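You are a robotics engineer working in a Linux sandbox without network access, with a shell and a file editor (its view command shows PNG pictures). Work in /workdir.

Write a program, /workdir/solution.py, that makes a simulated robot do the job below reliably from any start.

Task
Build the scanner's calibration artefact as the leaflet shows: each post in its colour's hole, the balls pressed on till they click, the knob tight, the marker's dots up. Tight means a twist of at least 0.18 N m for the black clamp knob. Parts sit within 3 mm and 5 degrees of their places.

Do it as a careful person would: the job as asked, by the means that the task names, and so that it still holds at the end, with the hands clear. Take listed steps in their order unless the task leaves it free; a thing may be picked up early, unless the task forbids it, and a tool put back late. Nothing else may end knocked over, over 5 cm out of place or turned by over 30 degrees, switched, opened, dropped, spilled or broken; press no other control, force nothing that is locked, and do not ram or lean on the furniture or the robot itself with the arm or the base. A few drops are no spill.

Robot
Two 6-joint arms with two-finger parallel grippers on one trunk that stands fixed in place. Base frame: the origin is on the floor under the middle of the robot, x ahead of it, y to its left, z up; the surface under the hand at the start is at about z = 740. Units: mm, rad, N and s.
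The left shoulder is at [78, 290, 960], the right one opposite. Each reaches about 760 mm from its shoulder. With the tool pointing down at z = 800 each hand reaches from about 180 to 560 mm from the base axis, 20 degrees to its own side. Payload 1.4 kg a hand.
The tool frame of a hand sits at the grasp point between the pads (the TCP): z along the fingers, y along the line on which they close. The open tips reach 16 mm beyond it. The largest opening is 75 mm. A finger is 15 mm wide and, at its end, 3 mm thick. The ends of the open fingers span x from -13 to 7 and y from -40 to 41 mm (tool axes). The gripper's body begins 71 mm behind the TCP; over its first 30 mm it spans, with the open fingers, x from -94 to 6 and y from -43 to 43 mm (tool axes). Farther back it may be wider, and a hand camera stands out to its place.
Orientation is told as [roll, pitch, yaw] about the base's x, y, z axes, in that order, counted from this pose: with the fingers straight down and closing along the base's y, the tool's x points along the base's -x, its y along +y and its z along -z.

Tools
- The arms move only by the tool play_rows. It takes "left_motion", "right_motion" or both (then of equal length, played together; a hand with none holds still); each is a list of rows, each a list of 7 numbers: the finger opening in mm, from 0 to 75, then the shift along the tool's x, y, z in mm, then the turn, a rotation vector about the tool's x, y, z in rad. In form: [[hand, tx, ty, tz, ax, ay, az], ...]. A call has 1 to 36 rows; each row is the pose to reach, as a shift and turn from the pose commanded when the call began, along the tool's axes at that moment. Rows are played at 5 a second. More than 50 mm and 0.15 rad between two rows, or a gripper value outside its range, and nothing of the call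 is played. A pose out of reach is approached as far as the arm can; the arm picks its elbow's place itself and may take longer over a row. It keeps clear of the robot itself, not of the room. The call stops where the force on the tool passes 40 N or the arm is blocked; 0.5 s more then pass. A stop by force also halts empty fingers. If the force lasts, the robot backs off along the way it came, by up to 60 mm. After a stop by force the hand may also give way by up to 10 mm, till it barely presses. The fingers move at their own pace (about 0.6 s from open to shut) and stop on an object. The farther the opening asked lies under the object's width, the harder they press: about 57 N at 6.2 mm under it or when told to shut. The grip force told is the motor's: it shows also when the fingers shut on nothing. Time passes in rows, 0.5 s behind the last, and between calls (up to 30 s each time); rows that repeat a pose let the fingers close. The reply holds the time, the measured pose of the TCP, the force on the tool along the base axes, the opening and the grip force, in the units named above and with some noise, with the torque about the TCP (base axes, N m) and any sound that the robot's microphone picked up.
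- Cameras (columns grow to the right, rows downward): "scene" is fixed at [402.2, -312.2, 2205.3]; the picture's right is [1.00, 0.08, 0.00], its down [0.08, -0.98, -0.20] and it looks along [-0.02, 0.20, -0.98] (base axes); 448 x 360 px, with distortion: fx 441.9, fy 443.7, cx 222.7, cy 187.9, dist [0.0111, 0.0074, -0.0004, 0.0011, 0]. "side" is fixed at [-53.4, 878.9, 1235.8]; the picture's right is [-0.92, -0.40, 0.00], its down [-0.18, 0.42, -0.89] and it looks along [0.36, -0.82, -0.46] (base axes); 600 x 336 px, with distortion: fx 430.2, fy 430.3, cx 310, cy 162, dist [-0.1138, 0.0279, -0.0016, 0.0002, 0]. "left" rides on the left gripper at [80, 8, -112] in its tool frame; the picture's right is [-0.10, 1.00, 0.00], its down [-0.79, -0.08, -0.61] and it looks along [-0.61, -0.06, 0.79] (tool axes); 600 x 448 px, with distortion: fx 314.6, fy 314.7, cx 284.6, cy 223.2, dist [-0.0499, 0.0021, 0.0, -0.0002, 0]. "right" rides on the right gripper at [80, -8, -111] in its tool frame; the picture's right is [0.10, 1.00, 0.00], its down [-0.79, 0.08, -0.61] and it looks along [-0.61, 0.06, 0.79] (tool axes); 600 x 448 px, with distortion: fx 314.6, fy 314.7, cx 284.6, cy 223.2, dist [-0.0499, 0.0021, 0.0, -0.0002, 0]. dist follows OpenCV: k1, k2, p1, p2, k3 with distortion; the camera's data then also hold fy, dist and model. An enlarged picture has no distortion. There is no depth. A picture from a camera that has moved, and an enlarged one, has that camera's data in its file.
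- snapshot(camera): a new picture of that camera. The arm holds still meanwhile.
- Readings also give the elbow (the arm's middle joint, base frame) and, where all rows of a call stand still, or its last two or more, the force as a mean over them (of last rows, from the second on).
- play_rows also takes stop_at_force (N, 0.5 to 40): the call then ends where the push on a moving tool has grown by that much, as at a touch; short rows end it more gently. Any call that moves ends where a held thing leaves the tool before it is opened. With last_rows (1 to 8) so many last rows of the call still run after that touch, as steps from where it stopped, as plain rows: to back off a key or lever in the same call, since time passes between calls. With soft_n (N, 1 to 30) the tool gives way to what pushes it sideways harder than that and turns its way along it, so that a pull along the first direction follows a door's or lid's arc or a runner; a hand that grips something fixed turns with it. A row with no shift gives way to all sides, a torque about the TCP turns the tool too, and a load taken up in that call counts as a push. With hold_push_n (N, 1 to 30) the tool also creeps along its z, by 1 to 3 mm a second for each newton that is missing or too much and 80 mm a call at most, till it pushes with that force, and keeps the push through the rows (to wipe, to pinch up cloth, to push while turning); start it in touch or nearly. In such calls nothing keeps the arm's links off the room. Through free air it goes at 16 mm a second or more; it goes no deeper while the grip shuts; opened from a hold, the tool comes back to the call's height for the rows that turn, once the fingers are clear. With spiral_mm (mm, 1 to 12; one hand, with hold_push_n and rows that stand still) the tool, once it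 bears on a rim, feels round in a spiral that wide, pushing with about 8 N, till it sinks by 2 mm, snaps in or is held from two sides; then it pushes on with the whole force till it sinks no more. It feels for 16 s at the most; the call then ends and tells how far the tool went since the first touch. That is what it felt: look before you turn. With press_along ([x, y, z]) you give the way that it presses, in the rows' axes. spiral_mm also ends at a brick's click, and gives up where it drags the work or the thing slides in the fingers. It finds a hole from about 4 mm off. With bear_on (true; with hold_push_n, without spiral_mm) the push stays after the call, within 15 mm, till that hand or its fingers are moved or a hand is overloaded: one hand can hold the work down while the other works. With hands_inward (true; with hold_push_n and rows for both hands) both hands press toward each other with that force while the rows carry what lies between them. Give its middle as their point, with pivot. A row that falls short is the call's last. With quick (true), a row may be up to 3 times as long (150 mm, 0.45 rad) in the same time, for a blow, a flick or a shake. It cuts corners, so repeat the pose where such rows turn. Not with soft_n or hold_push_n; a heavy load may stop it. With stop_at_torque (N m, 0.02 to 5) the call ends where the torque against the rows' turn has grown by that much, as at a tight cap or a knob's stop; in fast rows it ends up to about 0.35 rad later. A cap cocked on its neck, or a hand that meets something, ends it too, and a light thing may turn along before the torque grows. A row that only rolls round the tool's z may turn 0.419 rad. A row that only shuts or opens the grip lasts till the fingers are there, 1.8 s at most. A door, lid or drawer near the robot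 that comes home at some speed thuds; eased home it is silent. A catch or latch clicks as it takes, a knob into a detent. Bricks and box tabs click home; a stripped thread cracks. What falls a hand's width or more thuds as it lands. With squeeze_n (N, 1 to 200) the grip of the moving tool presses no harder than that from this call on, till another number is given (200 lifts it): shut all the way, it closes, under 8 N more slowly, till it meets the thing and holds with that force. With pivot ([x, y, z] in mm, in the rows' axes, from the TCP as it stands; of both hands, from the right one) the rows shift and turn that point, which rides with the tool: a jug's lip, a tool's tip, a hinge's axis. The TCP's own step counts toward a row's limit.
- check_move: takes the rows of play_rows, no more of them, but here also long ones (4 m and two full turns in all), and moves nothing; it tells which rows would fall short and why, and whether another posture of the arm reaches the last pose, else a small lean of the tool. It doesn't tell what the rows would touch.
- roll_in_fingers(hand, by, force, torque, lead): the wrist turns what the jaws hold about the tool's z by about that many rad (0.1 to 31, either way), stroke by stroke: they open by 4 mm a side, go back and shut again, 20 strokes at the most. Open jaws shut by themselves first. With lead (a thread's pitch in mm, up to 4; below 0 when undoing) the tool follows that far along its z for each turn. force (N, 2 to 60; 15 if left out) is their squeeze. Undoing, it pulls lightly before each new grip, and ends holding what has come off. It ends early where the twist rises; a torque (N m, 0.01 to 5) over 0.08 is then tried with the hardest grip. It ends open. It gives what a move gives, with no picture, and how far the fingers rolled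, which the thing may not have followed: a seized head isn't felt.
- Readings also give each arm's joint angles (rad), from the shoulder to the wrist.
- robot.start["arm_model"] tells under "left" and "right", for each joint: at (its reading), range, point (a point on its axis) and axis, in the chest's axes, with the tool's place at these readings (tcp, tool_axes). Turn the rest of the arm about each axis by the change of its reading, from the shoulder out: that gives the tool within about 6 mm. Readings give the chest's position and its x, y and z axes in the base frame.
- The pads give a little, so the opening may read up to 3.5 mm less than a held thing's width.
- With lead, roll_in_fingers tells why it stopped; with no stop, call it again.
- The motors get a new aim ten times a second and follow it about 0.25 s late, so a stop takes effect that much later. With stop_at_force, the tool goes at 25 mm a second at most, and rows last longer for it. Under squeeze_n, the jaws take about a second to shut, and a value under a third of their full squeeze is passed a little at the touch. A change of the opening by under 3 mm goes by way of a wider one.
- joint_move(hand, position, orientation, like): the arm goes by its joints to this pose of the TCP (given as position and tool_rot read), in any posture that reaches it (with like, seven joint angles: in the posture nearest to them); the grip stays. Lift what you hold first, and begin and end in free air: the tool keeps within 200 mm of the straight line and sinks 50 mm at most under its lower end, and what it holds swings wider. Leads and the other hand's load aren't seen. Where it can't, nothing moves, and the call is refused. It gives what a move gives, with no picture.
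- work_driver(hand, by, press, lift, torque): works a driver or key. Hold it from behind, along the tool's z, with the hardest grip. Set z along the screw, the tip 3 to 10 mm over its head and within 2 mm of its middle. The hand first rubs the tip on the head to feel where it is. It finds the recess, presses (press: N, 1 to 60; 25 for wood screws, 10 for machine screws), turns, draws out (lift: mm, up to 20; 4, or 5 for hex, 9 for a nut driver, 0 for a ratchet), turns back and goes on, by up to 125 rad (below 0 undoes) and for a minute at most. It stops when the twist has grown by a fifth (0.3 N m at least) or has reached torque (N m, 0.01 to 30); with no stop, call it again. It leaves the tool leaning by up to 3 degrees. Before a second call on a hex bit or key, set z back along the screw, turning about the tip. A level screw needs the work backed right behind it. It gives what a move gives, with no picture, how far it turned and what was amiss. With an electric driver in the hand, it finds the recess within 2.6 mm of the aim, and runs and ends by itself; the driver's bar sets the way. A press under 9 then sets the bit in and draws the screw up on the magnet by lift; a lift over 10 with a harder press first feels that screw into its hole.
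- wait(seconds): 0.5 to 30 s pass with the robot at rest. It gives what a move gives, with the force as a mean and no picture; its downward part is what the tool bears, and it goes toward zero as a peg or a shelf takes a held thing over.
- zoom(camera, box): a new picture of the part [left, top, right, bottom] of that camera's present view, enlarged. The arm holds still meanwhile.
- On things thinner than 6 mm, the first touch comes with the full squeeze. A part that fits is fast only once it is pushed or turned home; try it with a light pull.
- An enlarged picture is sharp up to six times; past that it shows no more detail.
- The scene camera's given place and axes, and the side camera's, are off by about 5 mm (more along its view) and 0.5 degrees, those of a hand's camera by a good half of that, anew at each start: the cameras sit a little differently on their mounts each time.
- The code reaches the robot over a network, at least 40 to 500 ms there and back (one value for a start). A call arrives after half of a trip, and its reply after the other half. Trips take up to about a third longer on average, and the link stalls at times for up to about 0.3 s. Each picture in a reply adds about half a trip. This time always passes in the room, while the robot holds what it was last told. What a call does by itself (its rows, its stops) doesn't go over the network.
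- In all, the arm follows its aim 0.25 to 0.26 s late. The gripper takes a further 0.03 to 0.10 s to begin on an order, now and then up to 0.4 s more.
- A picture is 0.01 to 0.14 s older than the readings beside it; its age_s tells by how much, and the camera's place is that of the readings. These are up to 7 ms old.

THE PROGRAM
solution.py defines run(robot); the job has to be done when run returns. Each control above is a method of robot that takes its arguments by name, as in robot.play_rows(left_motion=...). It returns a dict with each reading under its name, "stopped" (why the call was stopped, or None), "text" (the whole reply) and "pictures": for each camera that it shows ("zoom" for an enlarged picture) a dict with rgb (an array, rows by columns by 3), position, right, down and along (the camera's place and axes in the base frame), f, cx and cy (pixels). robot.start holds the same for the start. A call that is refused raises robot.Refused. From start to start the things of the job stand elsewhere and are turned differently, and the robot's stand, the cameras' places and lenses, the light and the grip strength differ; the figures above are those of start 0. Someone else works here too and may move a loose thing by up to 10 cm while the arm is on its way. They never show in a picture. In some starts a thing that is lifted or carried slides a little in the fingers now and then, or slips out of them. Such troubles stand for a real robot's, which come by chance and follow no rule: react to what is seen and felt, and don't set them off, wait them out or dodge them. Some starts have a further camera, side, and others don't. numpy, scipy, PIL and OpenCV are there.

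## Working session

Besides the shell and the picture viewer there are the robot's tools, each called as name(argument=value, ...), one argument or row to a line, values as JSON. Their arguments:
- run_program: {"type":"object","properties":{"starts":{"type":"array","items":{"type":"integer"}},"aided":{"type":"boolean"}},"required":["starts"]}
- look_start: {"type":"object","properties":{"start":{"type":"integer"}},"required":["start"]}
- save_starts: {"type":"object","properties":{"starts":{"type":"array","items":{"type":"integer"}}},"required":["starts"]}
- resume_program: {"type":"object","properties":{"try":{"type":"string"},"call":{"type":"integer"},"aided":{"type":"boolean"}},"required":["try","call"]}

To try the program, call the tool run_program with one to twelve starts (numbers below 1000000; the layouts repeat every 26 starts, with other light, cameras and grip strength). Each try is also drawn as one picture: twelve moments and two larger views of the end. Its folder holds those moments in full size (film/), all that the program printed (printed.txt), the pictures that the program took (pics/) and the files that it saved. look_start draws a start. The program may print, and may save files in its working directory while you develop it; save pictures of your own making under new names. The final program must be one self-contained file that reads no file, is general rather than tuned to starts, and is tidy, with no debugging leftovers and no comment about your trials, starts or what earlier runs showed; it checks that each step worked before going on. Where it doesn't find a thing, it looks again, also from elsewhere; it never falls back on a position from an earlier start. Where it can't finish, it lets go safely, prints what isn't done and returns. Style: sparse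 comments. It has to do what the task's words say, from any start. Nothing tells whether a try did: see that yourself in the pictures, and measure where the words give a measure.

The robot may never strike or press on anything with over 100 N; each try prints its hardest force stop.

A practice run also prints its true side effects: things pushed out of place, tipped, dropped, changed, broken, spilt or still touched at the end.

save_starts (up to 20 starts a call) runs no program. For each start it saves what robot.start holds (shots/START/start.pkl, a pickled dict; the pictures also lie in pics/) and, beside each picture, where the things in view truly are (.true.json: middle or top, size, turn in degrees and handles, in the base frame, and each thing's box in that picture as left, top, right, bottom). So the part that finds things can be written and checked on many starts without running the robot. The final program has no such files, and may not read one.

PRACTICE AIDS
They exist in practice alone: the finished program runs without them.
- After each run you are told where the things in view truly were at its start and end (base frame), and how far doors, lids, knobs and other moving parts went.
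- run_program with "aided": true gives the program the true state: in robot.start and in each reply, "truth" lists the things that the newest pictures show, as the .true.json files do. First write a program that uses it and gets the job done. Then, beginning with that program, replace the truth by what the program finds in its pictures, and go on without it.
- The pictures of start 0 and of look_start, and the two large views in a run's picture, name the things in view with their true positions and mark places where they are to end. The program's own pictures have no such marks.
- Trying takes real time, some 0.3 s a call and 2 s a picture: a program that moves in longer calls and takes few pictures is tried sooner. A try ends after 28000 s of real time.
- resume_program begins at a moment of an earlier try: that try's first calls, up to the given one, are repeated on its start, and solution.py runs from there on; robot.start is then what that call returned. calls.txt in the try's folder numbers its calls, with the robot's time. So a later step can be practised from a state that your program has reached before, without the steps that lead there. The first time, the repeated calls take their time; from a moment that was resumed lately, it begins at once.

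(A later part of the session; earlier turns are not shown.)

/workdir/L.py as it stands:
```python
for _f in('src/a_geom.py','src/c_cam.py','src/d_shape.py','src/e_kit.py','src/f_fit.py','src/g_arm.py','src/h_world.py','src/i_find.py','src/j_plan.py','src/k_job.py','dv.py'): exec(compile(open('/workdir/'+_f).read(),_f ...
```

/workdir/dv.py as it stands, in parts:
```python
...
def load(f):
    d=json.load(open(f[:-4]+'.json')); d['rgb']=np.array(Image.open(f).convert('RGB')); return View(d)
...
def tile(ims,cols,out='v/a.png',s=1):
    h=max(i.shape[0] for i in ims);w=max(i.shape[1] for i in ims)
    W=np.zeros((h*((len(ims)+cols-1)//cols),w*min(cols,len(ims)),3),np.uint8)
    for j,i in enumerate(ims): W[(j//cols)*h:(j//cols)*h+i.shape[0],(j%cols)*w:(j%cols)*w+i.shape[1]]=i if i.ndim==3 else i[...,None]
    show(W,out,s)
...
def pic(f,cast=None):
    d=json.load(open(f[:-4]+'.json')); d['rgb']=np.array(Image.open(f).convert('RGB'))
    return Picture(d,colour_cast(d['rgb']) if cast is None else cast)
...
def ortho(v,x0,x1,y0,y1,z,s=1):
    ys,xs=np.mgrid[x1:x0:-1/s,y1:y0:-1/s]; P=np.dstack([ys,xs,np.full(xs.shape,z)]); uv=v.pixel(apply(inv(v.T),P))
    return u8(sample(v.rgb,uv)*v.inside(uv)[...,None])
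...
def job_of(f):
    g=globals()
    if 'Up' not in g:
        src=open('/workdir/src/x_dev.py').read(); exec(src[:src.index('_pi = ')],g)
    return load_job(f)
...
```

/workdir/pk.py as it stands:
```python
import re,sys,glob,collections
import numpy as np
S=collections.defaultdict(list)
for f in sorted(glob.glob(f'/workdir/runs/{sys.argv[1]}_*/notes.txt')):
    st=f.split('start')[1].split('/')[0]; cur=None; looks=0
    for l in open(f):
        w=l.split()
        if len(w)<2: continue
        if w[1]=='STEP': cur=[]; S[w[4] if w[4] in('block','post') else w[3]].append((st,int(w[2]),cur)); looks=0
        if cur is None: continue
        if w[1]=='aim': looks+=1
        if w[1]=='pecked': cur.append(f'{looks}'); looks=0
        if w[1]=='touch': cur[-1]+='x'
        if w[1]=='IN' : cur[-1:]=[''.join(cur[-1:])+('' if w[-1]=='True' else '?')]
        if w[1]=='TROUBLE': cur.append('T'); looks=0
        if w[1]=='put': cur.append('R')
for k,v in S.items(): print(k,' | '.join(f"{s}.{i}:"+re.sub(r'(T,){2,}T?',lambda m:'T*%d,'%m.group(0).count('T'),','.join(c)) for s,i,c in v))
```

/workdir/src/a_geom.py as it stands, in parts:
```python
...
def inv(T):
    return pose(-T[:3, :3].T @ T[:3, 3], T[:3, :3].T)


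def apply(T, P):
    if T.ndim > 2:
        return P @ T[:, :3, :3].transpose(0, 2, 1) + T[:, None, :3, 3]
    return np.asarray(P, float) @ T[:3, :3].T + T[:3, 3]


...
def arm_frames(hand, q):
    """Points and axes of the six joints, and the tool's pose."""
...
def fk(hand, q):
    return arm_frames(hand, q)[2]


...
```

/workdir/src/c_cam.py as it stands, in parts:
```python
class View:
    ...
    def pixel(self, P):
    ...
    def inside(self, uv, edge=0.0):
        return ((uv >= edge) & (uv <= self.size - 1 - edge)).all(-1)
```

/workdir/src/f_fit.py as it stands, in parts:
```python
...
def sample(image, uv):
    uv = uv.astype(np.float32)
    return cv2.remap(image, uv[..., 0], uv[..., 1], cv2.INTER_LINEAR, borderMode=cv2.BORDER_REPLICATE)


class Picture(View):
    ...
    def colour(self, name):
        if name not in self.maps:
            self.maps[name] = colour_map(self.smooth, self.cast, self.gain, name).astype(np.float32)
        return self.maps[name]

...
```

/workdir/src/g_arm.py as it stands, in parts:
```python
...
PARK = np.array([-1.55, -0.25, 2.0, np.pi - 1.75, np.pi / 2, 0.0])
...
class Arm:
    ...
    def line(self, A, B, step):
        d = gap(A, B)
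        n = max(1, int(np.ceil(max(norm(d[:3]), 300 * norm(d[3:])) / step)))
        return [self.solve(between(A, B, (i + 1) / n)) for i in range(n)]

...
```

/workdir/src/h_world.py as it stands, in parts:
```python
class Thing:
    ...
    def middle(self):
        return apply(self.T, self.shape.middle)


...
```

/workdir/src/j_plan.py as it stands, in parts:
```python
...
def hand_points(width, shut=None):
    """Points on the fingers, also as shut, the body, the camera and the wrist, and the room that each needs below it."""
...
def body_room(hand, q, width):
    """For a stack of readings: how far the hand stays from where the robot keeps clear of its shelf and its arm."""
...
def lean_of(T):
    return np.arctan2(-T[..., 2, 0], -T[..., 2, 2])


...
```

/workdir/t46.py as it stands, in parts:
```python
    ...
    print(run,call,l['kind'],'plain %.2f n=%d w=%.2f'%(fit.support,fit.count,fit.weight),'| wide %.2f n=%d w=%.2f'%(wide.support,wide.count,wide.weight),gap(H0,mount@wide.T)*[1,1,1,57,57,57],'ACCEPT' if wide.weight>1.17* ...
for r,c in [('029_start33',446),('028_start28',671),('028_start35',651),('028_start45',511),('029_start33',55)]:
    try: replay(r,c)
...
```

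View /workdir/v/a.png

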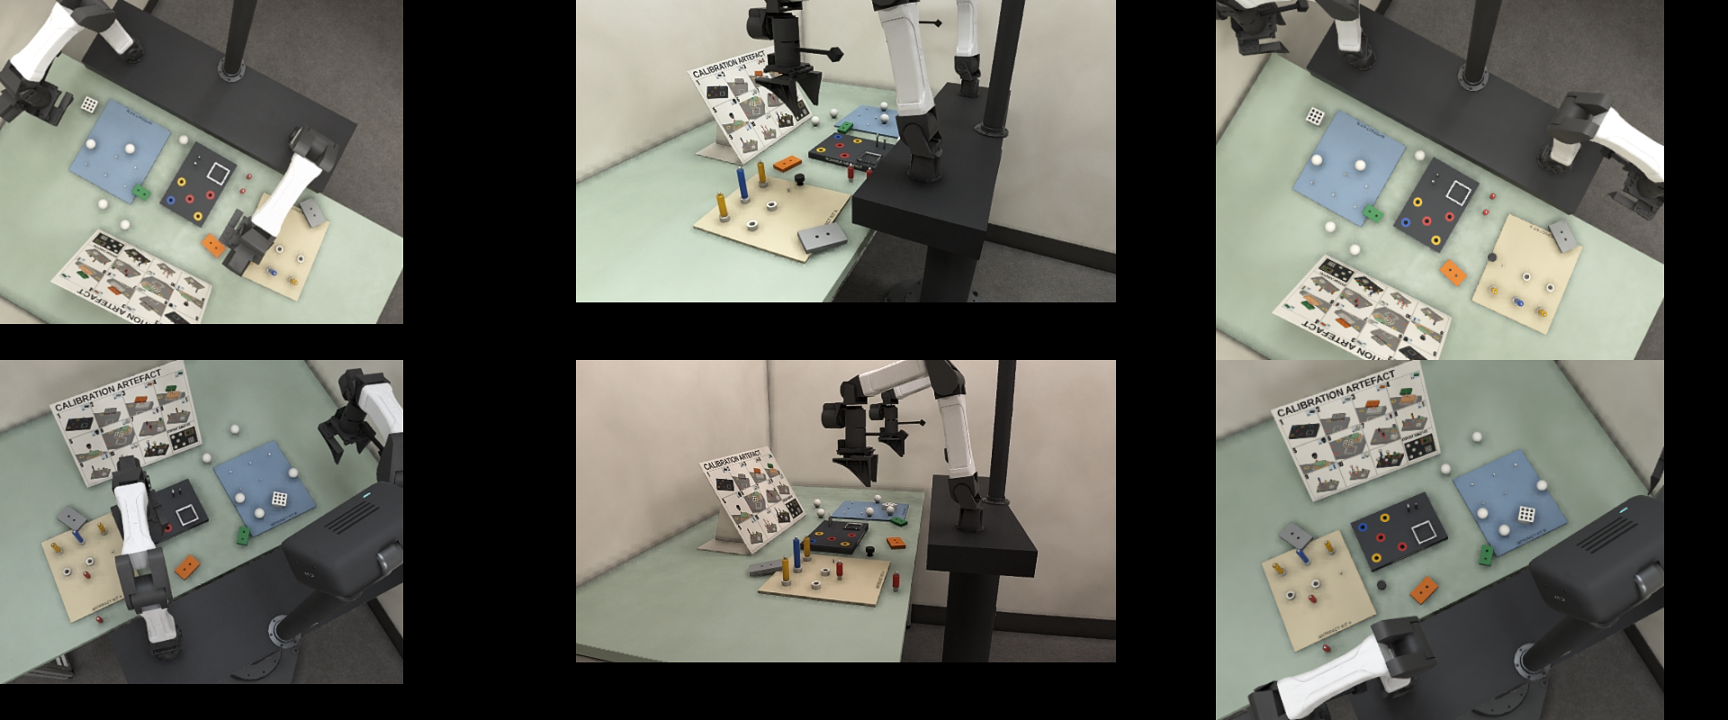

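```bash
cd /workdir; python3 - <<'E'
exec(open('L.py').read())
ims=[]
for r in ('031_start59','031_start41','029_start33','031_start52','031_start62','031_start43'):
    v=load(f'runs/{r}/pics/000_scene.png'); im=ortho(v,-200,1000,-1000,1000,740,0.3).copy()
    for y in range(-900,1000,100): 
        c=int((1000-y)*.3); cv2.line(im,(c,0),(c,8),(255,0,0)); 
        if y%200==0: cv2.putText(im,str(y),(c-15,20),0,.35,(255,0,0))
    cv2.putText(im,r,(5,350),0,.5,(255,255,0)); ims.append(im)
tile(ims,2,s=1.3)
E
```

```text
(no output)
```

View /workdir/v/a.png

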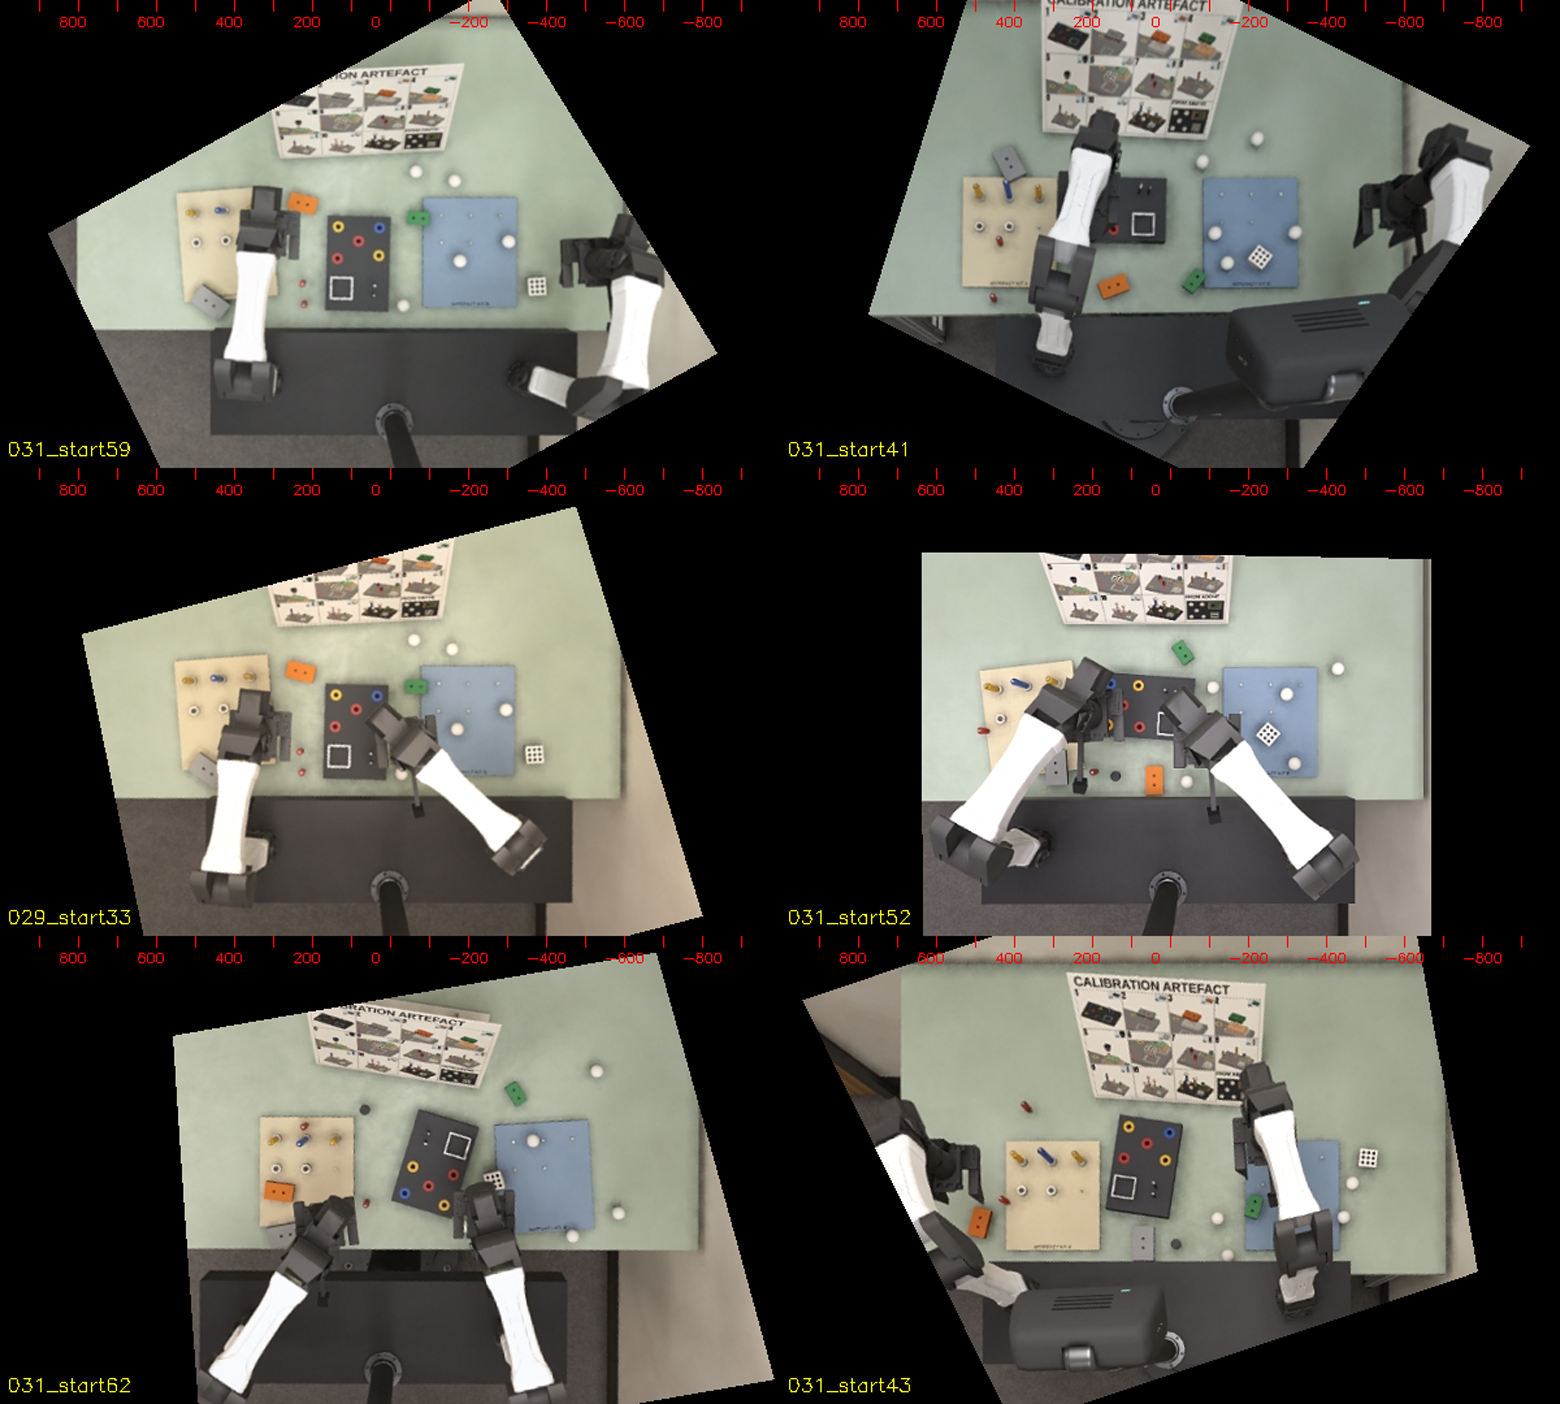

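```bash
cd /workdir; grep -l "leant" runs/*/notes.txt; grep -h "leant" runs/02[6-9]*/notes.txt | cut -c1-160 | head; grep -n "Q_LOW\|Q_HIGH" src/a_geom.py; cat > t47.py <<'E'
exec(open('L.py').read())
import re
seen=set()
for f in sorted(glob.glob('runs/02[89]_start*/cal.pkl')+glob.glob('runs/031_start*/cal.pkl')+glob.glob('runs/026_start*/cal.pkl')):
    r=f.split('/')[1]; n=int(r.split('start')[1])
    try: job=job_of(r+'/cal')
    except Exception as e: print(r,repr(e)); continue
    g=sorted(glob.glob(f'runs/{r}/pics/*_scene.png'))
    if len(g)<2: continue
    p=pic(g[1]); ys=np.arange(-950,950,2.); xs=np.arange(200,800,10.)
    P=np.dstack([*np.meshgrid(xs,ys,indexing='ij'),np.full((len(xs),len(ys)),740.)]); uv=p.pixel(apply(inv(p.T),P)); ins=p.inside(uv,2)
    c=sample(p.colour('table'),uv)*ins; fr=c.sum(0)/np.maximum(ins.sum(0),1); ok=ins.sum(0)>3
    lo=ys[ok&(fr>.4)].min(); hi=ys[ok&(fr>.4)].max()
    print(r,n%26,'green',lo,hi,'view',ys[ok].min(),ys[ok].max(),'trays',[t.middle[:2].round().tolist() for t in job.fixed[1:]],'rel',round(lo-job.fixed[2].middle[1]),round(hi-job.fixed[1].middle[1]),'parts',round(min(t.middle[1] for t in job.loose)-job.fixed[2].middle[1]),round(max(t.middle[1] for t in job.loose)-job.fixed[1].middle[1]))
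E
python3 t47.py
```

```text
runs/023_start3/notes.txt
runs/031_start41/notes.txt
runs/031_start59/notes.txt
111:Q_LOW = np.array([-2.583, -1.536, 0.36, -1.536, 0.035, -2.059])
112:Q_HIGH = np.array([3.019, 2.059, 3.054, 1.536, 3.107, 2.059])
156:    room = np.minimum(q - Q_LOW, Q_HIGH - q)
026_start0 0 green -570.0 710.0 view -570.0 710.0 trays [[363.0, 352.0], [352.0, -259.0]] rel -311 358 parts -169 113
026_start1 1 green -760.0 658.0 view -916.0 686.0 trays [[394.0, 282.0], [386.0, -355.0]] rel -405 376 parts -60 88
026_start10 10 green -800.0 498.0 view -836.0 498.0 trays [[395.0, 194.0], [381.0, -403.0]] rel -397 304 parts -184 77
026_start13 13 green -706.0 690.0 view -772.0 786.0 trays [[399.0, 299.0], [398.0, -310.0]] rel -396 391 parts -115 136
026_start14 14 green -808.0 598.0 view -928.0 678.0 trays [[455.0, 203.0], [454.0, -408.0]] rel -400 395 parts -83 174
026_start18 18 green -690.0 696.0 view -690.0 768.0 trays [[388.0, 297.0], [407.0, -313.0]] rel -377 399 parts -81 176
026_start19 19 green -708.0 696.0 view -950.0 910.0 trays [[444.0, 310.0], [439.0, -308.0]] rel -400 386 parts -187 153
026_start2 2 green -698.0 696.0 view -812.0 948.0 trays [[397.0, 302.0], [393.0, -305.0]] rel -393 394 parts -66 76
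026_start3 3 green -708.0 656.0 view -846.0 656.0 trays [[365.0, 273.0], [341.0, -305.0]] rel -403 383 parts -181 186
026_start4 4 green -762.0 646.0 view -950.0 698.0 trays [[404.0, 280.0], [384.0, -342.0]] rel -420 366 parts -113 80
026_start5 5 green -664.0 704.0 view -664.0 838.0 trays [[383.0, 305.0], [383.0, -306.0]] rel -358 399 parts -182 167
026_start9 9 green -646.0 754.0 view -778.0 948.0 trays [[479.0, 345.0], [456.0, -251.0]] rel -395 409 parts -206 207
028_start26 0 green -572.0 706.0 view -572.0 706.0 trays [[361.0, 342.0], [352.0, -266.0]] rel -306 364 parts -167 113
028_start27 1 green -744.0 658.0 view -758.0 934.0 trays [[404.0, 282.0], [398.0, -351.0]] rel -393 376 parts 4 88
028_start28 2 green -704.0 702.0 view -950.0 722.0 trays [[405.0, 305.0], [407.0, -303.0]] rel -401 397 parts -69 76
028_start29 3 green -708.0 666.0 view -712.0 666.0 trays [[362.0, 264.0], [340.0, -312.0]] rel -396 402 parts -177 184
028_start30 4 green -760.0 638.0 view -950.0 716.0 trays [[413.0, 278.0], [402.0, -343.0]] rel -417 360 parts -111 76
028_start31 5 green -706.0 682.0 view -758.0 682.0 trays [[395.0, 308.0], [394.0, -305.0]] rel -401 374 parts -181 168
028_start35 9 green -650.0 738.0 view -950.0 794.0 trays [[452.0, 334.0], [437.0, -258.0]] rel -392 404 parts -208 207
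028_start36 10 green -784.0 450.0 view -896.0 450.0 trays [[388.0, 214.0], [380.0, -390.0]] rel -394 236 parts -183 75
028_start39 13 green -538.0 698.0 view -538.0 726.0 trays [[397.0, 305.0], [394.0, -303.0]] rel -235 393 parts -115 139
028_start40 14 green -810.0 588.0 view -812.0 624.0 trays [[446.0, 195.0], [448.0, -416.0]] rel -394 393 parts -83 172
028_start44 18 green -688.0 682.0 view -688.0 736.0 trays [[399.0, 286.0], [423.0, -320.0]] rel -368 396 parts -81 176
028_start45 19 green -698.0 700.0 view -950.0 782.0 trays [[455.0, 315.0], [446.0, -303.0]] rel -395 385 parts -186 153
029_start28 2 green -704.0 702.0 view -950.0 722.0 trays [[405.0, 305.0], [407.0, -303.0]] rel -401 397 parts -69 76
029_start29 3 green -708.0 666.0 view -712.0 666.0 trays [[362.0, 264.0], [340.0, -312.0]] rel -396 402 parts -178 184
029_start30 4 green -760.0 638.0 view -950.0 716.0 trays [[413.0, 278.0], [402.0, -343.0]] rel -417 360 parts -111 76
029_start31 5 green -706.0 682.0 view -758.0 682.0 trays [[395.0, 308.0], [394.0, -305.0]] rel -401 374 parts -181 168
029_start32 6 green -758.0 632.0 view -848.0 854.0 trays [[407.0, 241.0], [408.0, -364.0]] rel -394 391 parts -161 205
029_start33 7 green -592.0 778.0 view -678.0 778.0 trays [[375.0, 424.0], [354.0, -195.0]] rel -397 354 parts -166 82
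029_start34 8 green -704.0 696.0 view -882.0 730.0 trays [[360.0, 312.0], [338.0, -308.0]] rel -396 384 parts -170 172
029_start35 9 green -650.0 738.0 view -950.0 794.0 trays [[452.0, 334.0], [437.0, -258.0]] rel -392 404 parts -208 207
029_start39 13 green -538.0 698.0 view -538.0 726.0 trays [[397.0, 304.0], [394.0, -303.0]] rel -235 394 parts -115 140
029_start40 14 green -810.0 588.0 view -812.0 624.0 trays [[446.0, 195.0], [448.0, -416.0]] rel -394 393 parts -83 172
029_start44 18 green -688.0 682.0 view -688.0 736.0 trays [[399.0, 286.0], [423.0, -320.0]] rel -368 396 parts -81 176
029_start45 19 green -698.0 700.0 view -950.0 782.0 trays [[455.0, 315.0], [446.0, -303.0]] rel -395 385 parts -186 153
031_start37 11 green -652.0 752.0 view -732.0 948.0 trays [[396.0, 358.0], [394.0, -256.0]] rel -396 394 parts -189 132
031_start38 12 green -744.0 666.0 view -884.0 892.0 trays [[494.0, 266.0], [495.0, -347.0]] rel -397 400 parts -148 89
031_start42 16 green -654.0 746.0 view -950.0 948.0 trays [[465.0, 352.0], [452.0, -248.0]] rel -406 394 parts -141 182
031_start43 17 green -708.0 694.0 view -766.0 898.0 trays [[334.0, 298.0], [334.0, -312.0]] rel -396 396 parts -191 186
031_start52 0 green -652.0 630.0 view -662.0 630.0 trays [[358.0, 354.0], [351.0, -255.0]] rel -397 276 parts -168 113
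031_start53 1 green -742.0 656.0 view -950.0 706.0 trays [[400.0, 285.0], [392.0, -347.0]] rel -395 371 parts -59 87
031_start54 2 green -886.0 666.0 view -950.0 666.0 trays [[403.0, 297.0], [402.0, -309.0]] rel -577 369 parts -69 77
031_start58 6 green -778.0 634.0 view -950.0 720.0 trays [[392.0, 240.0], [395.0, -375.0]] rel -403 394 parts -167 207
031_start62 10 green -792.0 550.0 view -876.0 550.0 trays [[398.0, 215.0], [386.0, -392.0]] rel -400 335 parts -184 75
031_start71 19 green -688.0 602.0 view -884.0 614.0 trays [[458.0, 319.0], [450.0, -297.0]] rel -391 283 parts -183 153
```

```bash
cd /workdir; cat > t48.py <<'E'
exec(open('L.py').read())
P0=hand_points(75)[0]
def ext(q):
    j,_,T=arm_frames('right',q); P=apply(T,P0)
    return P[:,1].min(), j[3][1]-70, T[:3,3], body_room('right',q[None],75)[0], j[2], P[:,2].min()
print(np.degrees(PARK),ext(PARK))
for q1 in (-0.35,-0.45,-0.55):
  for q2 in (1.9,2.0,2.1,2.2):
    for lean in (0,0.1,0.2):
        q=np.array([-1.55,q1,q2,np.pi-q1-q2-lean,np.pi/2,0])
        if q[3]<1.5: print(q,round(float(lean_of(fk('right',q*[0,1,1,1,1,1]))),2),*[np.round(v) for v in ext(q)])
E
python3 t48.py
```

```text
[-88.81 -14.32 114.59  79.73  90.     0.  ] (np.float64(-557.7483140335409), np.float64(-576.4116209824326), array([  63.38, -462.42,  990.87]), np.float64(17.381211881615585), array([  59.06, -254.7 , 1215.79]), np.float64(974.8690540194686))
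[-1.55 -0.35  1.9   1.49  1.57  0.  ] 0.1 -543.0 -543.0 [  63. -453. 1030.] 21.0 [  59. -229. 1208.] 1013.0
[-1.55 -0.35  1.9   1.39  1.57  0.  ] 0.2 -561.0 -543.0 [  64. -478. 1029.] 30.0 [  59. -229. 1208.] 1012.0
[-1.55 -0.35  2.    1.49  1.57  0.  ] -0.0 -530.0 -548.0 [  63. -434. 1008.] 10.0 [  59. -229. 1208.] 992.0
[-1.55 -0.35  2.    1.39  1.57  0.  ] 0.1 -548.0 -548.0 [  63. -459. 1005.] 17.0 [  59. -229. 1208.] 988.0
[-1.55 -0.35  2.    1.29  1.57  0.  ] 0.2 -566.0 -548.0 [  64. -483. 1004.] 26.0 [  59. -229. 1208.] 987.0
[-1.55 -0.35  2.1   1.39  1.57  0.  ] -0.0 -533.0 -551.0 [  63. -437.  983.] 4.0 [  59. -229. 1208.] 967.0
[-1.55 -0.35  2.1   1.29  1.57  0.  ] 0.1 -551.0 -551.0 [  63. -461.  980.] 11.0 [  59. -229. 1208.] 963.0
[-1.55 -0.35  2.1   1.19  1.57  0.  ] 0.2 -569.0 -551.0 [  64. -486.  979.] 20.0 [  59. -229. 1208.] 962.0
[-1.55 -0.35  2.2   1.29  1.57  0.  ] -0.0 -533.0 -551.0 [  63. -437.  958.] -5.0 [  59. -229. 1208.] 942.0
[-1.55 -0.35  2.2   1.19  1.57  0.  ] 0.1 -551.0 -551.0 [  63. -462.  955.] 3.0 [  59. -229. 1208.] 938.0
[-1.55 -0.35  2.2   1.09  1.57  0.  ] 0.2 -569.0 -551.0 [  64. -486.  954.] 12.0 [  59. -229. 1208.] 937.0
[-1.55 -0.45  1.9   1.49  1.57  0.  ] 0.2 -529.0 -511.0 [  63. -446. 1043.] 21.0 [  58. -205. 1198.] 1026.0
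[-1.55 -0.45  2.    1.49  1.57  0.  ] 0.1 -519.0 -519.0 [  63. -429. 1019.] 10.0 [  58. -205. 1198.] 1003.0
[-1.55 -0.45  2.    1.39  1.57  0.  ] 0.2 -537.0 -519.0 [  63. -453. 1019.] 17.0 [  58. -205. 1198.] 1002.0
[-1.55 -0.45  2.1   1.49  1.57  0.  ] -0.0 -505.0 -524.0 [  62. -410.  998.] -3.0 [  58. -205. 1198.] 982.0
[-1.55 -0.45  2.1   1.39  1.57  0.  ] 0.1 -524.0 -524.0 [  63. -434.  995.] 4.0 [  58. -205. 1198.] 978.0
[-1.55 -0.45  2.1   1.29  1.57  0.  ] 0.2 -542.0 -524.0 [  63. -459.  994.] 11.0 [  58. -205. 1198.] 977.0
[-1.55 -0.45  2.2   1.39  1.57  0.  ] -0.0 -508.0 -527.0 [  62. -413.  973.] -12.0 [  58. -205. 1198.] 957.0
[-1.55 -0.45  2.2   1.29  1.57  0.  ] 0.1 -527.0 -527.0 [  63. -437.  970.] -5.0 [  58. -205. 1198.] 953.0
[-1.55 -0.45  2.2   1.19  1.57  0.  ] 0.2 -545.0 -527.0 [  63. -462.  969.] 3.0 [  58. -205. 1198.] 952.0
[-1.55 -0.55  2.    1.49  1.57  0.  ] 0.2 -506.0 -488.0 [  63. -423. 1030.] 10.0 [  58. -182. 1185.] 1013.0
[-1.55 -0.55  2.1   1.49  1.57  0.  ] 0.1 -496.0 -496.0 [  62. -406. 1007.] -3.0 [  58. -182. 1185.] 990.0
[-1.55 -0.55  2.1   1.39  1.57  0.  ] 0.2 -513.0 -496.0 [  63. -430. 1006.] 4.0 [  58. -182. 1185.] 989.0
[-1.55 -0.55  2.2   1.49  1.57  0.  ] -0.0 -482.0 -501.0 [  62. -387.  985.] -17.0 [  58. -182. 1185.] 969.0
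[-1.55 -0.55  2.2   1.39  1.57  0.  ] 0.1 -501.0 -501.0 [  62. -411.  982.] -12.0 [  58. -182. 1185.] 965.0
[-1.55 -0.55  2.2   1.29  1.57  0.  ] 0.2 -519.0 -501.0 [  63. -436.  981.] -5.0 [  58. -182. 1185.] 964.0
```

```bash
cd /workdir; for r in runs/031_start*; do echo "$r: $(grep turning $r/notes.txt | cut -c1-60) | $(grep stroke $r/notes.txt | tail -7 | awk '{printf "%s:%s(%s)%s ", $4,$5,$6,$7}')"; done; python3 pk.py 031 2>&1 | cut -c1-200
```

```text
runs/031_start37: [277] turning left [  30. -102.   36.] | 1976.70:0.01(0) 2019.68:0.04(0) 2062.65:0.06(0) 2105.62:0.01(0) 2148.59:0.12(0) 2191.56:0.37(0) 2205.89:0.37(1) 
runs/031_start38: [216] turning right [144. -72.   6.] | 2019.68:0.03(0) 2062.65:0.01(0) 2105.62:0.02(0) 2148.59:0.11(0) 2191.56:0.19(0) 2234.54:0.28(0) 2248.86:0.59(1) 
runs/031_start41:  | 
runs/031_start42: [254] turning right [102. -36.  30.] | 2017.94:0.09(0) 2060.92:0.11(0) 2070.00:0.07(0) 2112.97:0.07(0) 2155.94:0.04(0) 2198.92:0.31(0) 2213.24:0.41(1) 
runs/031_start43: [193] turning left [  72. -156.    0.] | 2038.86:0.07(0) 2052.00:0.03(0) 2094.97:0.06(0) 2137.94:0.04(0) 2180.92:0.09(0) 2223.89:0.51(0) 2238.21:0.41(1) 
runs/031_start52: [201] turning left [  72. -144.    6.] | 2019.68:0.07(0) 2062.65:0.05(0) 2105.62:0.05(0) 2148.59:0.09(0) 2191.56:0.22(0) 2234.54:0.56(0) 2248.86:0.51(1) 
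runs/031_start53: [218] turning right [144. -84.   0.] | 2038.86:0.11(0) 2052.00:0.00(0) 2094.97:0.06(0) 2137.94:0.07(0) 2180.92:0.12(0) 2223.89:0.25(0) 2238.21:0.53(1) 
runs/031_start54: [295] turning left [ 36. -90.  42.] | 2058.97:0.03(0) 2101.94:0.07(0) 2142.00:0.13(0) 2184.97:0.04(0) 2227.94:0.25(0) 2242.27:0.32(1) 2256.59:0.40(2) 
runs/031_start58: [267] turning left [  66. -144.   12.] | 1975.94:0.04(0) 2018.92:0.07(0) 2061.89:0.02(0) 2100.00:0.09(0) 2142.97:0.08(0) 2185.94:0.30(0) 2200.27:0.39(1) 
runs/031_start59:  | 
runs/031_start62: [240] turning right [132. -84.  12.] | 2019.68:0.05(0) 2062.65:0.08(0) 2105.62:0.03(0) 2148.59:0.09(0) 2191.56:0.33(0) 2205.89:0.33(1) 2220.21:0.55(2) 
runs/031_start71: [270] turning left [  42. -108.   18.] | 1992.97:0.03(0) 2035.94:0.05(0) 2078.92:0.07(0) 2100.00:0.06(0) 2142.97:0.12(0) 2185.94:0.24(0) 2200.27:0.41(1) 
block 37.0:3 | 37.1:R,3 | 37.2:3?x,3 | 38.0:2 | 38.1:2?x,2 | 38.2:2 | 42.0:R,3 | 42.1:3 | 42.2:2?x,1 | 43.0:3 | 43.1:3 | 43.2:2 | 52.0:2 | 52.1:T,2 | 52.2:2 | 53.0:3?x,2 | 53.1:2 | 53.2:2?x,1 | 54.0:T
knob 37.3:3? | 38.3:2? | 42.3:2? | 43.3:2? | 52.3:2? | 53.3:2? | 54.3:2? | 58.3:3? | 62.3:2? | 71.3:2?
marker 37.4:2 | 38.4:4 | 42.4:2 | 43.4:2 | 52.4:2 | 53.4:3 | 54.4:2?x,2 | 58.4:2 | 62.4:2 | 71.4:R,2
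post 37.5:3?x,3 | 37.6:3 | 37.7:3 | 37.8:2 | 37.9:2?x,3 | 38.5:3 | 38.6:3 | 38.7:2 | 38.8:2 | 38.9:1 | 42.5:3 | 42.6:3 | 42.7:3 | 42.8:2 | 42.9:2 | 43.5:3 | 43.6:3 | 43.7:2 | 43.8:3 | 43.9:3 | 52.5:2 
ball 37.10:1 | 37.11:2 | 37.12:1 | 37.13:1 | 37.14:2 | 38.10:2 | 38.11:1 | 38.12:2 | 38.13:2 | 38.14:2 | 42.10:2 | 42.11:3 | 42.12:3 | 42.13:3 | 42.14:2 | 43.10:2 | 43.11:2 | 43.12:2 | 43.13:4 | 43.14
```

```bash
cd /workdir; grep ADRIFT runs/031_*/notes.txt | sed 's/runs.031_start//; s/.notes.txt//; s/  */ /g' | cut -c1-80 | head -50; grep -h "TROUBLE" runs/02[689]_*/notes.txt runs/031_*/notes.txt | grep -i "slipped" | cut -c1-150; grep -c "SYNC MOVED" runs/031_*/notes.txt | tr '\n' ' '; grep -c CREPT runs/031_*/notes.txt | tr '\n' ' '
```

```text
37:[58] ADRIFT [ 0.02 1.76 -2. 0.82 -1.05 -0.81]
37:[120] ADRIFT [ 0.03 2.13 -2.41 1.48 -1.15 -0.73]
37:[278] ADRIFT [ 0.22 -1.85 1.07 -1.24 1.39 -1.02]
37:[452] ADRIFT [-1.02 0.25 0.69 0.54 -1.03 -1.31]
37:[704] ADRIFT [-0.94 -0.43 1.08 0.69 -0.69 0.35]
38:[27] ADRIFT [-0.08 -1.85 2.02 -1.47 0.59 0.99]
38:[60] ADRIFT [ 0.13 1.92 -2.52 1.63 0.35 -0.83]
38:[433] ADRIFT [ 0.53 0.75 1.5 -1.68 0.78 1.04]
38:[480] ADRIFT [-0.2 -2.82 2.24 -2.1 0.37 0.69]
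38:[546] ADRIFT [ 0.11 -1.97 2.06 -1.84 -0.64 -0.79]
38:[769] ADRIFT [ 0.47 -1.14 1.24 -1.68 -0.58 -0.59]
42:[17] ADRIFT [ 0.11 2.39 -2.12 1.5 0.06 -0.75]
42:[48] ADRIFT [ 0.35 1.29 0.74 -0.87 1.46 0.84]
42:[63] ADRIFT [-0.47 1.02 -0.6 0.86 -2.43 1. ]
42:[479] ADRIFT [-0.16 2.46 -2.35 1.85 0.74 0.58]
42:[719] ADRIFT [ 0.01 -2.39 1.41 -1.64 -1. -0.73]
42:[788] ADRIFT [ 0.14 2.45 -2.02 1.82 1.42 1.09]
43:[332] ADRIFT [-0.97 -0.66 1.49 0.69 0.29 -1.6 ]
43:[536] ADRIFT [ 0.05 0.71 2.25 -1.98 0.53 0.53]
43:[603] ADRIFT [-1.08 -0.15 1.37 0.48 -0.83 -1.31]
52:[26] ADRIFT [-0.17 1.3 0.27 -1.68 0.58 0.27]
52:[132] ADRIFT [-0.23 2.38 -2.14 -0.62 0.29 -0.83]
52:[370] ADRIFT [-0.29 2.44 -2.1 1.05 0.19 -0.8 ]
52:[432] ADRIFT [-1.54 -0.25 0.78 1.29 -0.78 0.07]
52:[598] ADRIFT [-0.43 2.18 -2.13 1.53 -0.54 -0.85]
52:[686] ADRIFT [ 0.74 -0.06 0.74 -0.38 0.66 1.75]
52:[693] ADRIFT [ 0.26 0.83 1.61 -1.63 0.94 1.03]
53:[398] ADRIFT [-1.01 -0.02 0.94 0.42 -0.8 0.19]
53:[684] ADRIFT [-0.96 -0.68 1.18 0.94 -0.95 -1.27]
53:[724] ADRIFT [-0.04 -1.75 1.8 -1.7 -0.94 -0.58]
54:[29] ADRIFT [-0.35 2.69 -2.63 -0. 0.22 0.27]
54:[40] ADRIFT [ 0.28 -0.4 -1.11 1.07 0.66 1.55]
54:[71] ADRIFT [ 0.9 -0.51 1.23 0.33 0.6 1.12]
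54:[83] ADRIFT [ 0.34 0.84 2.34 -0.39 -0.31 -0.58]
54:[226] ADRIFT [ 0.19 1.89 0.37 1.65 -0.95 -1.12]
54:[274] ADRIFT [ 0.43 -1.59 -1.07 0.91 -1.88 -0.71]
54:[618] ADRIFT [-0.25 -1.83 1.98 -1.66 -0.23 -1.13]
54:[720] ADRIFT [-0.01 -2.21 2.04 -0.45 0.41 0.03]
58:[458] ADRIFT [ 1.1 0.07 0.19 0.03 0.68 -0.1 ]
58:[491] ADRIFT [ 0.25 0.91 2.49 -1.75 -0.6 -0.86]
58:[607] ADRIFT [-0.36 2.68 -2.92 1.83 -0.51 -0.69]
62:[19] ADRIFT [-0.34 -2.17 2.05 -1.36 -1.05 -0.73]
62:[57] ADRIFT [-0.07 1.85 -1.98 -0.73 0.98 0.7 ]
62:[133] ADRIFT [ 0.22 2.28 -2.99 -0.33 -0.64 -0.72]
62:[709] ADRIFT [-0.26 2.54 -0.38 1.63 -0.55 -0.76]
71:[18] ADRIFT [ 0.07 0.76 1.57 -1.63 0.61 0.5 ]
71:[33] ADRIFT [ 0.04 3.21 -3.15 0.6 0.66 0.5 ]
71:[462] ADRIFT [-1.06 -0.12 1.04 0.41 -0.88 -1.47]
71:[520] ADRIFT [-0.92 -0.2 0.98 0.66 -0.93 -1.13]
71:[899] ADRIFT [ 0.24 -0.1 2.2 -1.3 0.54 0.94]
[94] TROUBLE Lost('the orange block has slipped out') [([510.0, 161.0, 746.0], -179.0, 0)]
[326] TROUBLE Lost('the orange block has slipped out') [([326.0, 351.0, 754.0], -116.0, 0)]
[663] TROUBLE Lost('the marker has slipped out') [([297.0, -382.0, 759.0], -94.0, 0)]
[125] TROUBLE Lost('the orange block has slipped out') [([467.0, 550.0, 746.0], -12.0, 0)]
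[184] TROUBLE Lost('the green block has slipped out') [([505.0, -33.0, 746.0], -178.0, 0)]
[520] TROUBLE Lost('the marker has slipped out') [([512.0, -21.0, 777.0], -32.0, 8)]
[53] TROUBLE Lost('the grey block has slipped out') [([320.0, 246.0, 754.0], -163.0, 0)]
runs/031_start37/notes.txt:5 runs/031_start38/notes.txt:4 runs/031_start41/notes.txt:0 runs/031_start42/notes.txt:8 runs/031_start43/notes.txt:6 runs/031_start52/notes.txt:6 runs/031_start53/notes.txt:4 runs/031_start54/notes.txt:5 runs/031_start58/notes.txt:6 runs/031_start59/notes.txt:0 runs/031_start62/notes.txt:10 runs/031_start71/notes.txt:7 runs/031_start37/notes.txt:52 runs/031_start38/notes.txt:93 runs/031_start41/notes.txt:0 runs/031_start42/notes.txt:47 runs/031_start43/notes.txt:60 runs/031_start52/notes.txt:71 runs/031_start53/notes.txt:75 runs/031_start54/notes.txt:45 runs/031_start58/notes.txt:82 runs/031_start59/notes.txt:0 runs/031_start62/notes.txt:81 runs/031_start71/notes.txt:43 
```

```bash
cd /workdir; python3 pk.py 031 2>&1 | tr '|' '\n' | grep -E "x|T|R" | tr '\n' '|' | cut -c1-1500; echo; cat pk.py | head -30; grep -B3 -A3 "blocked" runs/031_start*/notes.txt | grep -E "blocked|pressed|sink|stroke|pecked" | sed 's/runs.031_start//; s/.notes.txt//' | cut -c1-110 | head -40
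```

```text
 37.1:R,3 | 37.2:3?x,3 | 38.1:2?x,2 | 42.0:R,3 | 42.2:2?x,1 | 52.1:T,2 | 53.0:3?x,2 | 53.2:2?x,1 | 54.0:T,3?x,5 | 54.1:R,2?x,3 | 58.0:2?x,1?x,2?x,1 | 58.2:2?x,4 | 62.0:3?x,2 | 71.0:2?x,2 | 71.1:2?x,1?x,3 | 71.2:3?x,2| 54.4:2?x,2 | 71.4:R,2|post 37.5:3?x,3 | 37.9:2?x,3 | 53.9:2?x,3 | 54.8:2?x,2 | 71.8:R,2 | 71.9:2?x,4| 53.12:T,2 | 53.14:R,3 | 54.14:R,3 | 62.14:R,R,2 |

import re,sys,glob,collections
import numpy as np
S=collections.defaultdict(list)
for f in sorted(glob.glob(f'/workdir/runs/{sys.argv[1]}_*/notes.txt')):
    st=f.split('start')[1].split('/')[0]; cur=None; looks=0
    for l in open(f):
        w=l.split()
        if len(w)<2: continue
        if w[1]=='STEP': cur=[]; S[w[4] if w[4] in('block','post') else w[3]].append((st,int(w[2]),cur)); looks=0
        if cur is None: continue
        if w[1]=='aim': looks+=1
        if w[1]=='pecked': cur.append(f'{looks}'); looks=0
        if w[1]=='touch': cur[-1]+='x'
        if w[1]=='IN' : cur[-1:]=[''.join(cur[-1:])+('' if w[-1]=='True' else '?')]
        if w[1]=='TROUBLE': cur.append('T'); looks=0
        if w[1]=='put': cur.append('R')
for k,v in S.items(): print(k,' | '.join(f"{s}.{i}:"+re.sub(r'(T,){2,}T?',lambda m:'T*%d,'%m.group(0).count('T'),','.join(c)) for s,i,c in v))
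38-[495] pecked [-0.68 -0.05 -7.27]
38-[497] sink -11.70 1.30 0
38-[498] pressed 6
38:[499]    reply play_rows stopped in row 5 (left hand): the arm was blocked; the commanded pose is now the m
38-[499] pressed 14
38-[568] pecked [-1.6   0.49 -8.56]
38-[570] sink -12.74 0.26 0
38-[571] pressed 6
38:[572]    reply play_rows stopped in row 5 (left hand): the arm was blocked; the commanded pose is now the m
38-[572] pressed 14
41:[2]    reply play_rows the right forearm leant on something, up to 18 N | stopped in row 9 (right hand): th
42-[504] sink -8.06 4.94 0
42-[506] sink -12.06 0.94 0
42-[507] pressed 6
42:[508]    reply play_rows stopped in row 5 (left hand): the arm was blocked; the commanded pose is now the m
42-[508] pressed 14
42-[586] sink -9.70 3.30 0
42-[588] sink -11.20 1.80 0
42-[589] pressed 6
42:[590]    reply play_rows stopped in row 5 (left hand): the arm was blocked; the commanded pose is now the m
42-[590] pressed 14
42-[619] pecked [-0.64  0.97 -7.86]
42-[621] sink -12.65 0.35 0
42-[622] pressed 6
42:[623]    reply play_rows stopped in row 5 (left hand): the arm was blocked; the commanded pose is now the m
42-[623] pressed 14
42-[652] pecked [-1.19  1.15 -6.52]
42-[654] sink -12.59 0.41 0
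42-[655] pressed 6
42:[656]    reply play_rows stopped in row 5 (left hand): the arm was blocked; the commanded pose is now the m
42-[656] pressed 14
58-[583] pecked [-0.28  0.54 -5.68]
58-[585] sink -13.93 -0.93 0
58-[586] pressed 6
58:[587]    reply play_rows stopped in row 5 (left hand): the arm was blocked; the commanded pose is now the m
58-[587] pressed 14
59:[2]    reply play_rows the right forearm leant on something, up to 22 N | stopped in row 9 (right hand): th
71-[583] sink -10.38 2.62 0
71-[585] sink -13.16 -0.16 0
71-[586] pressed 6
```

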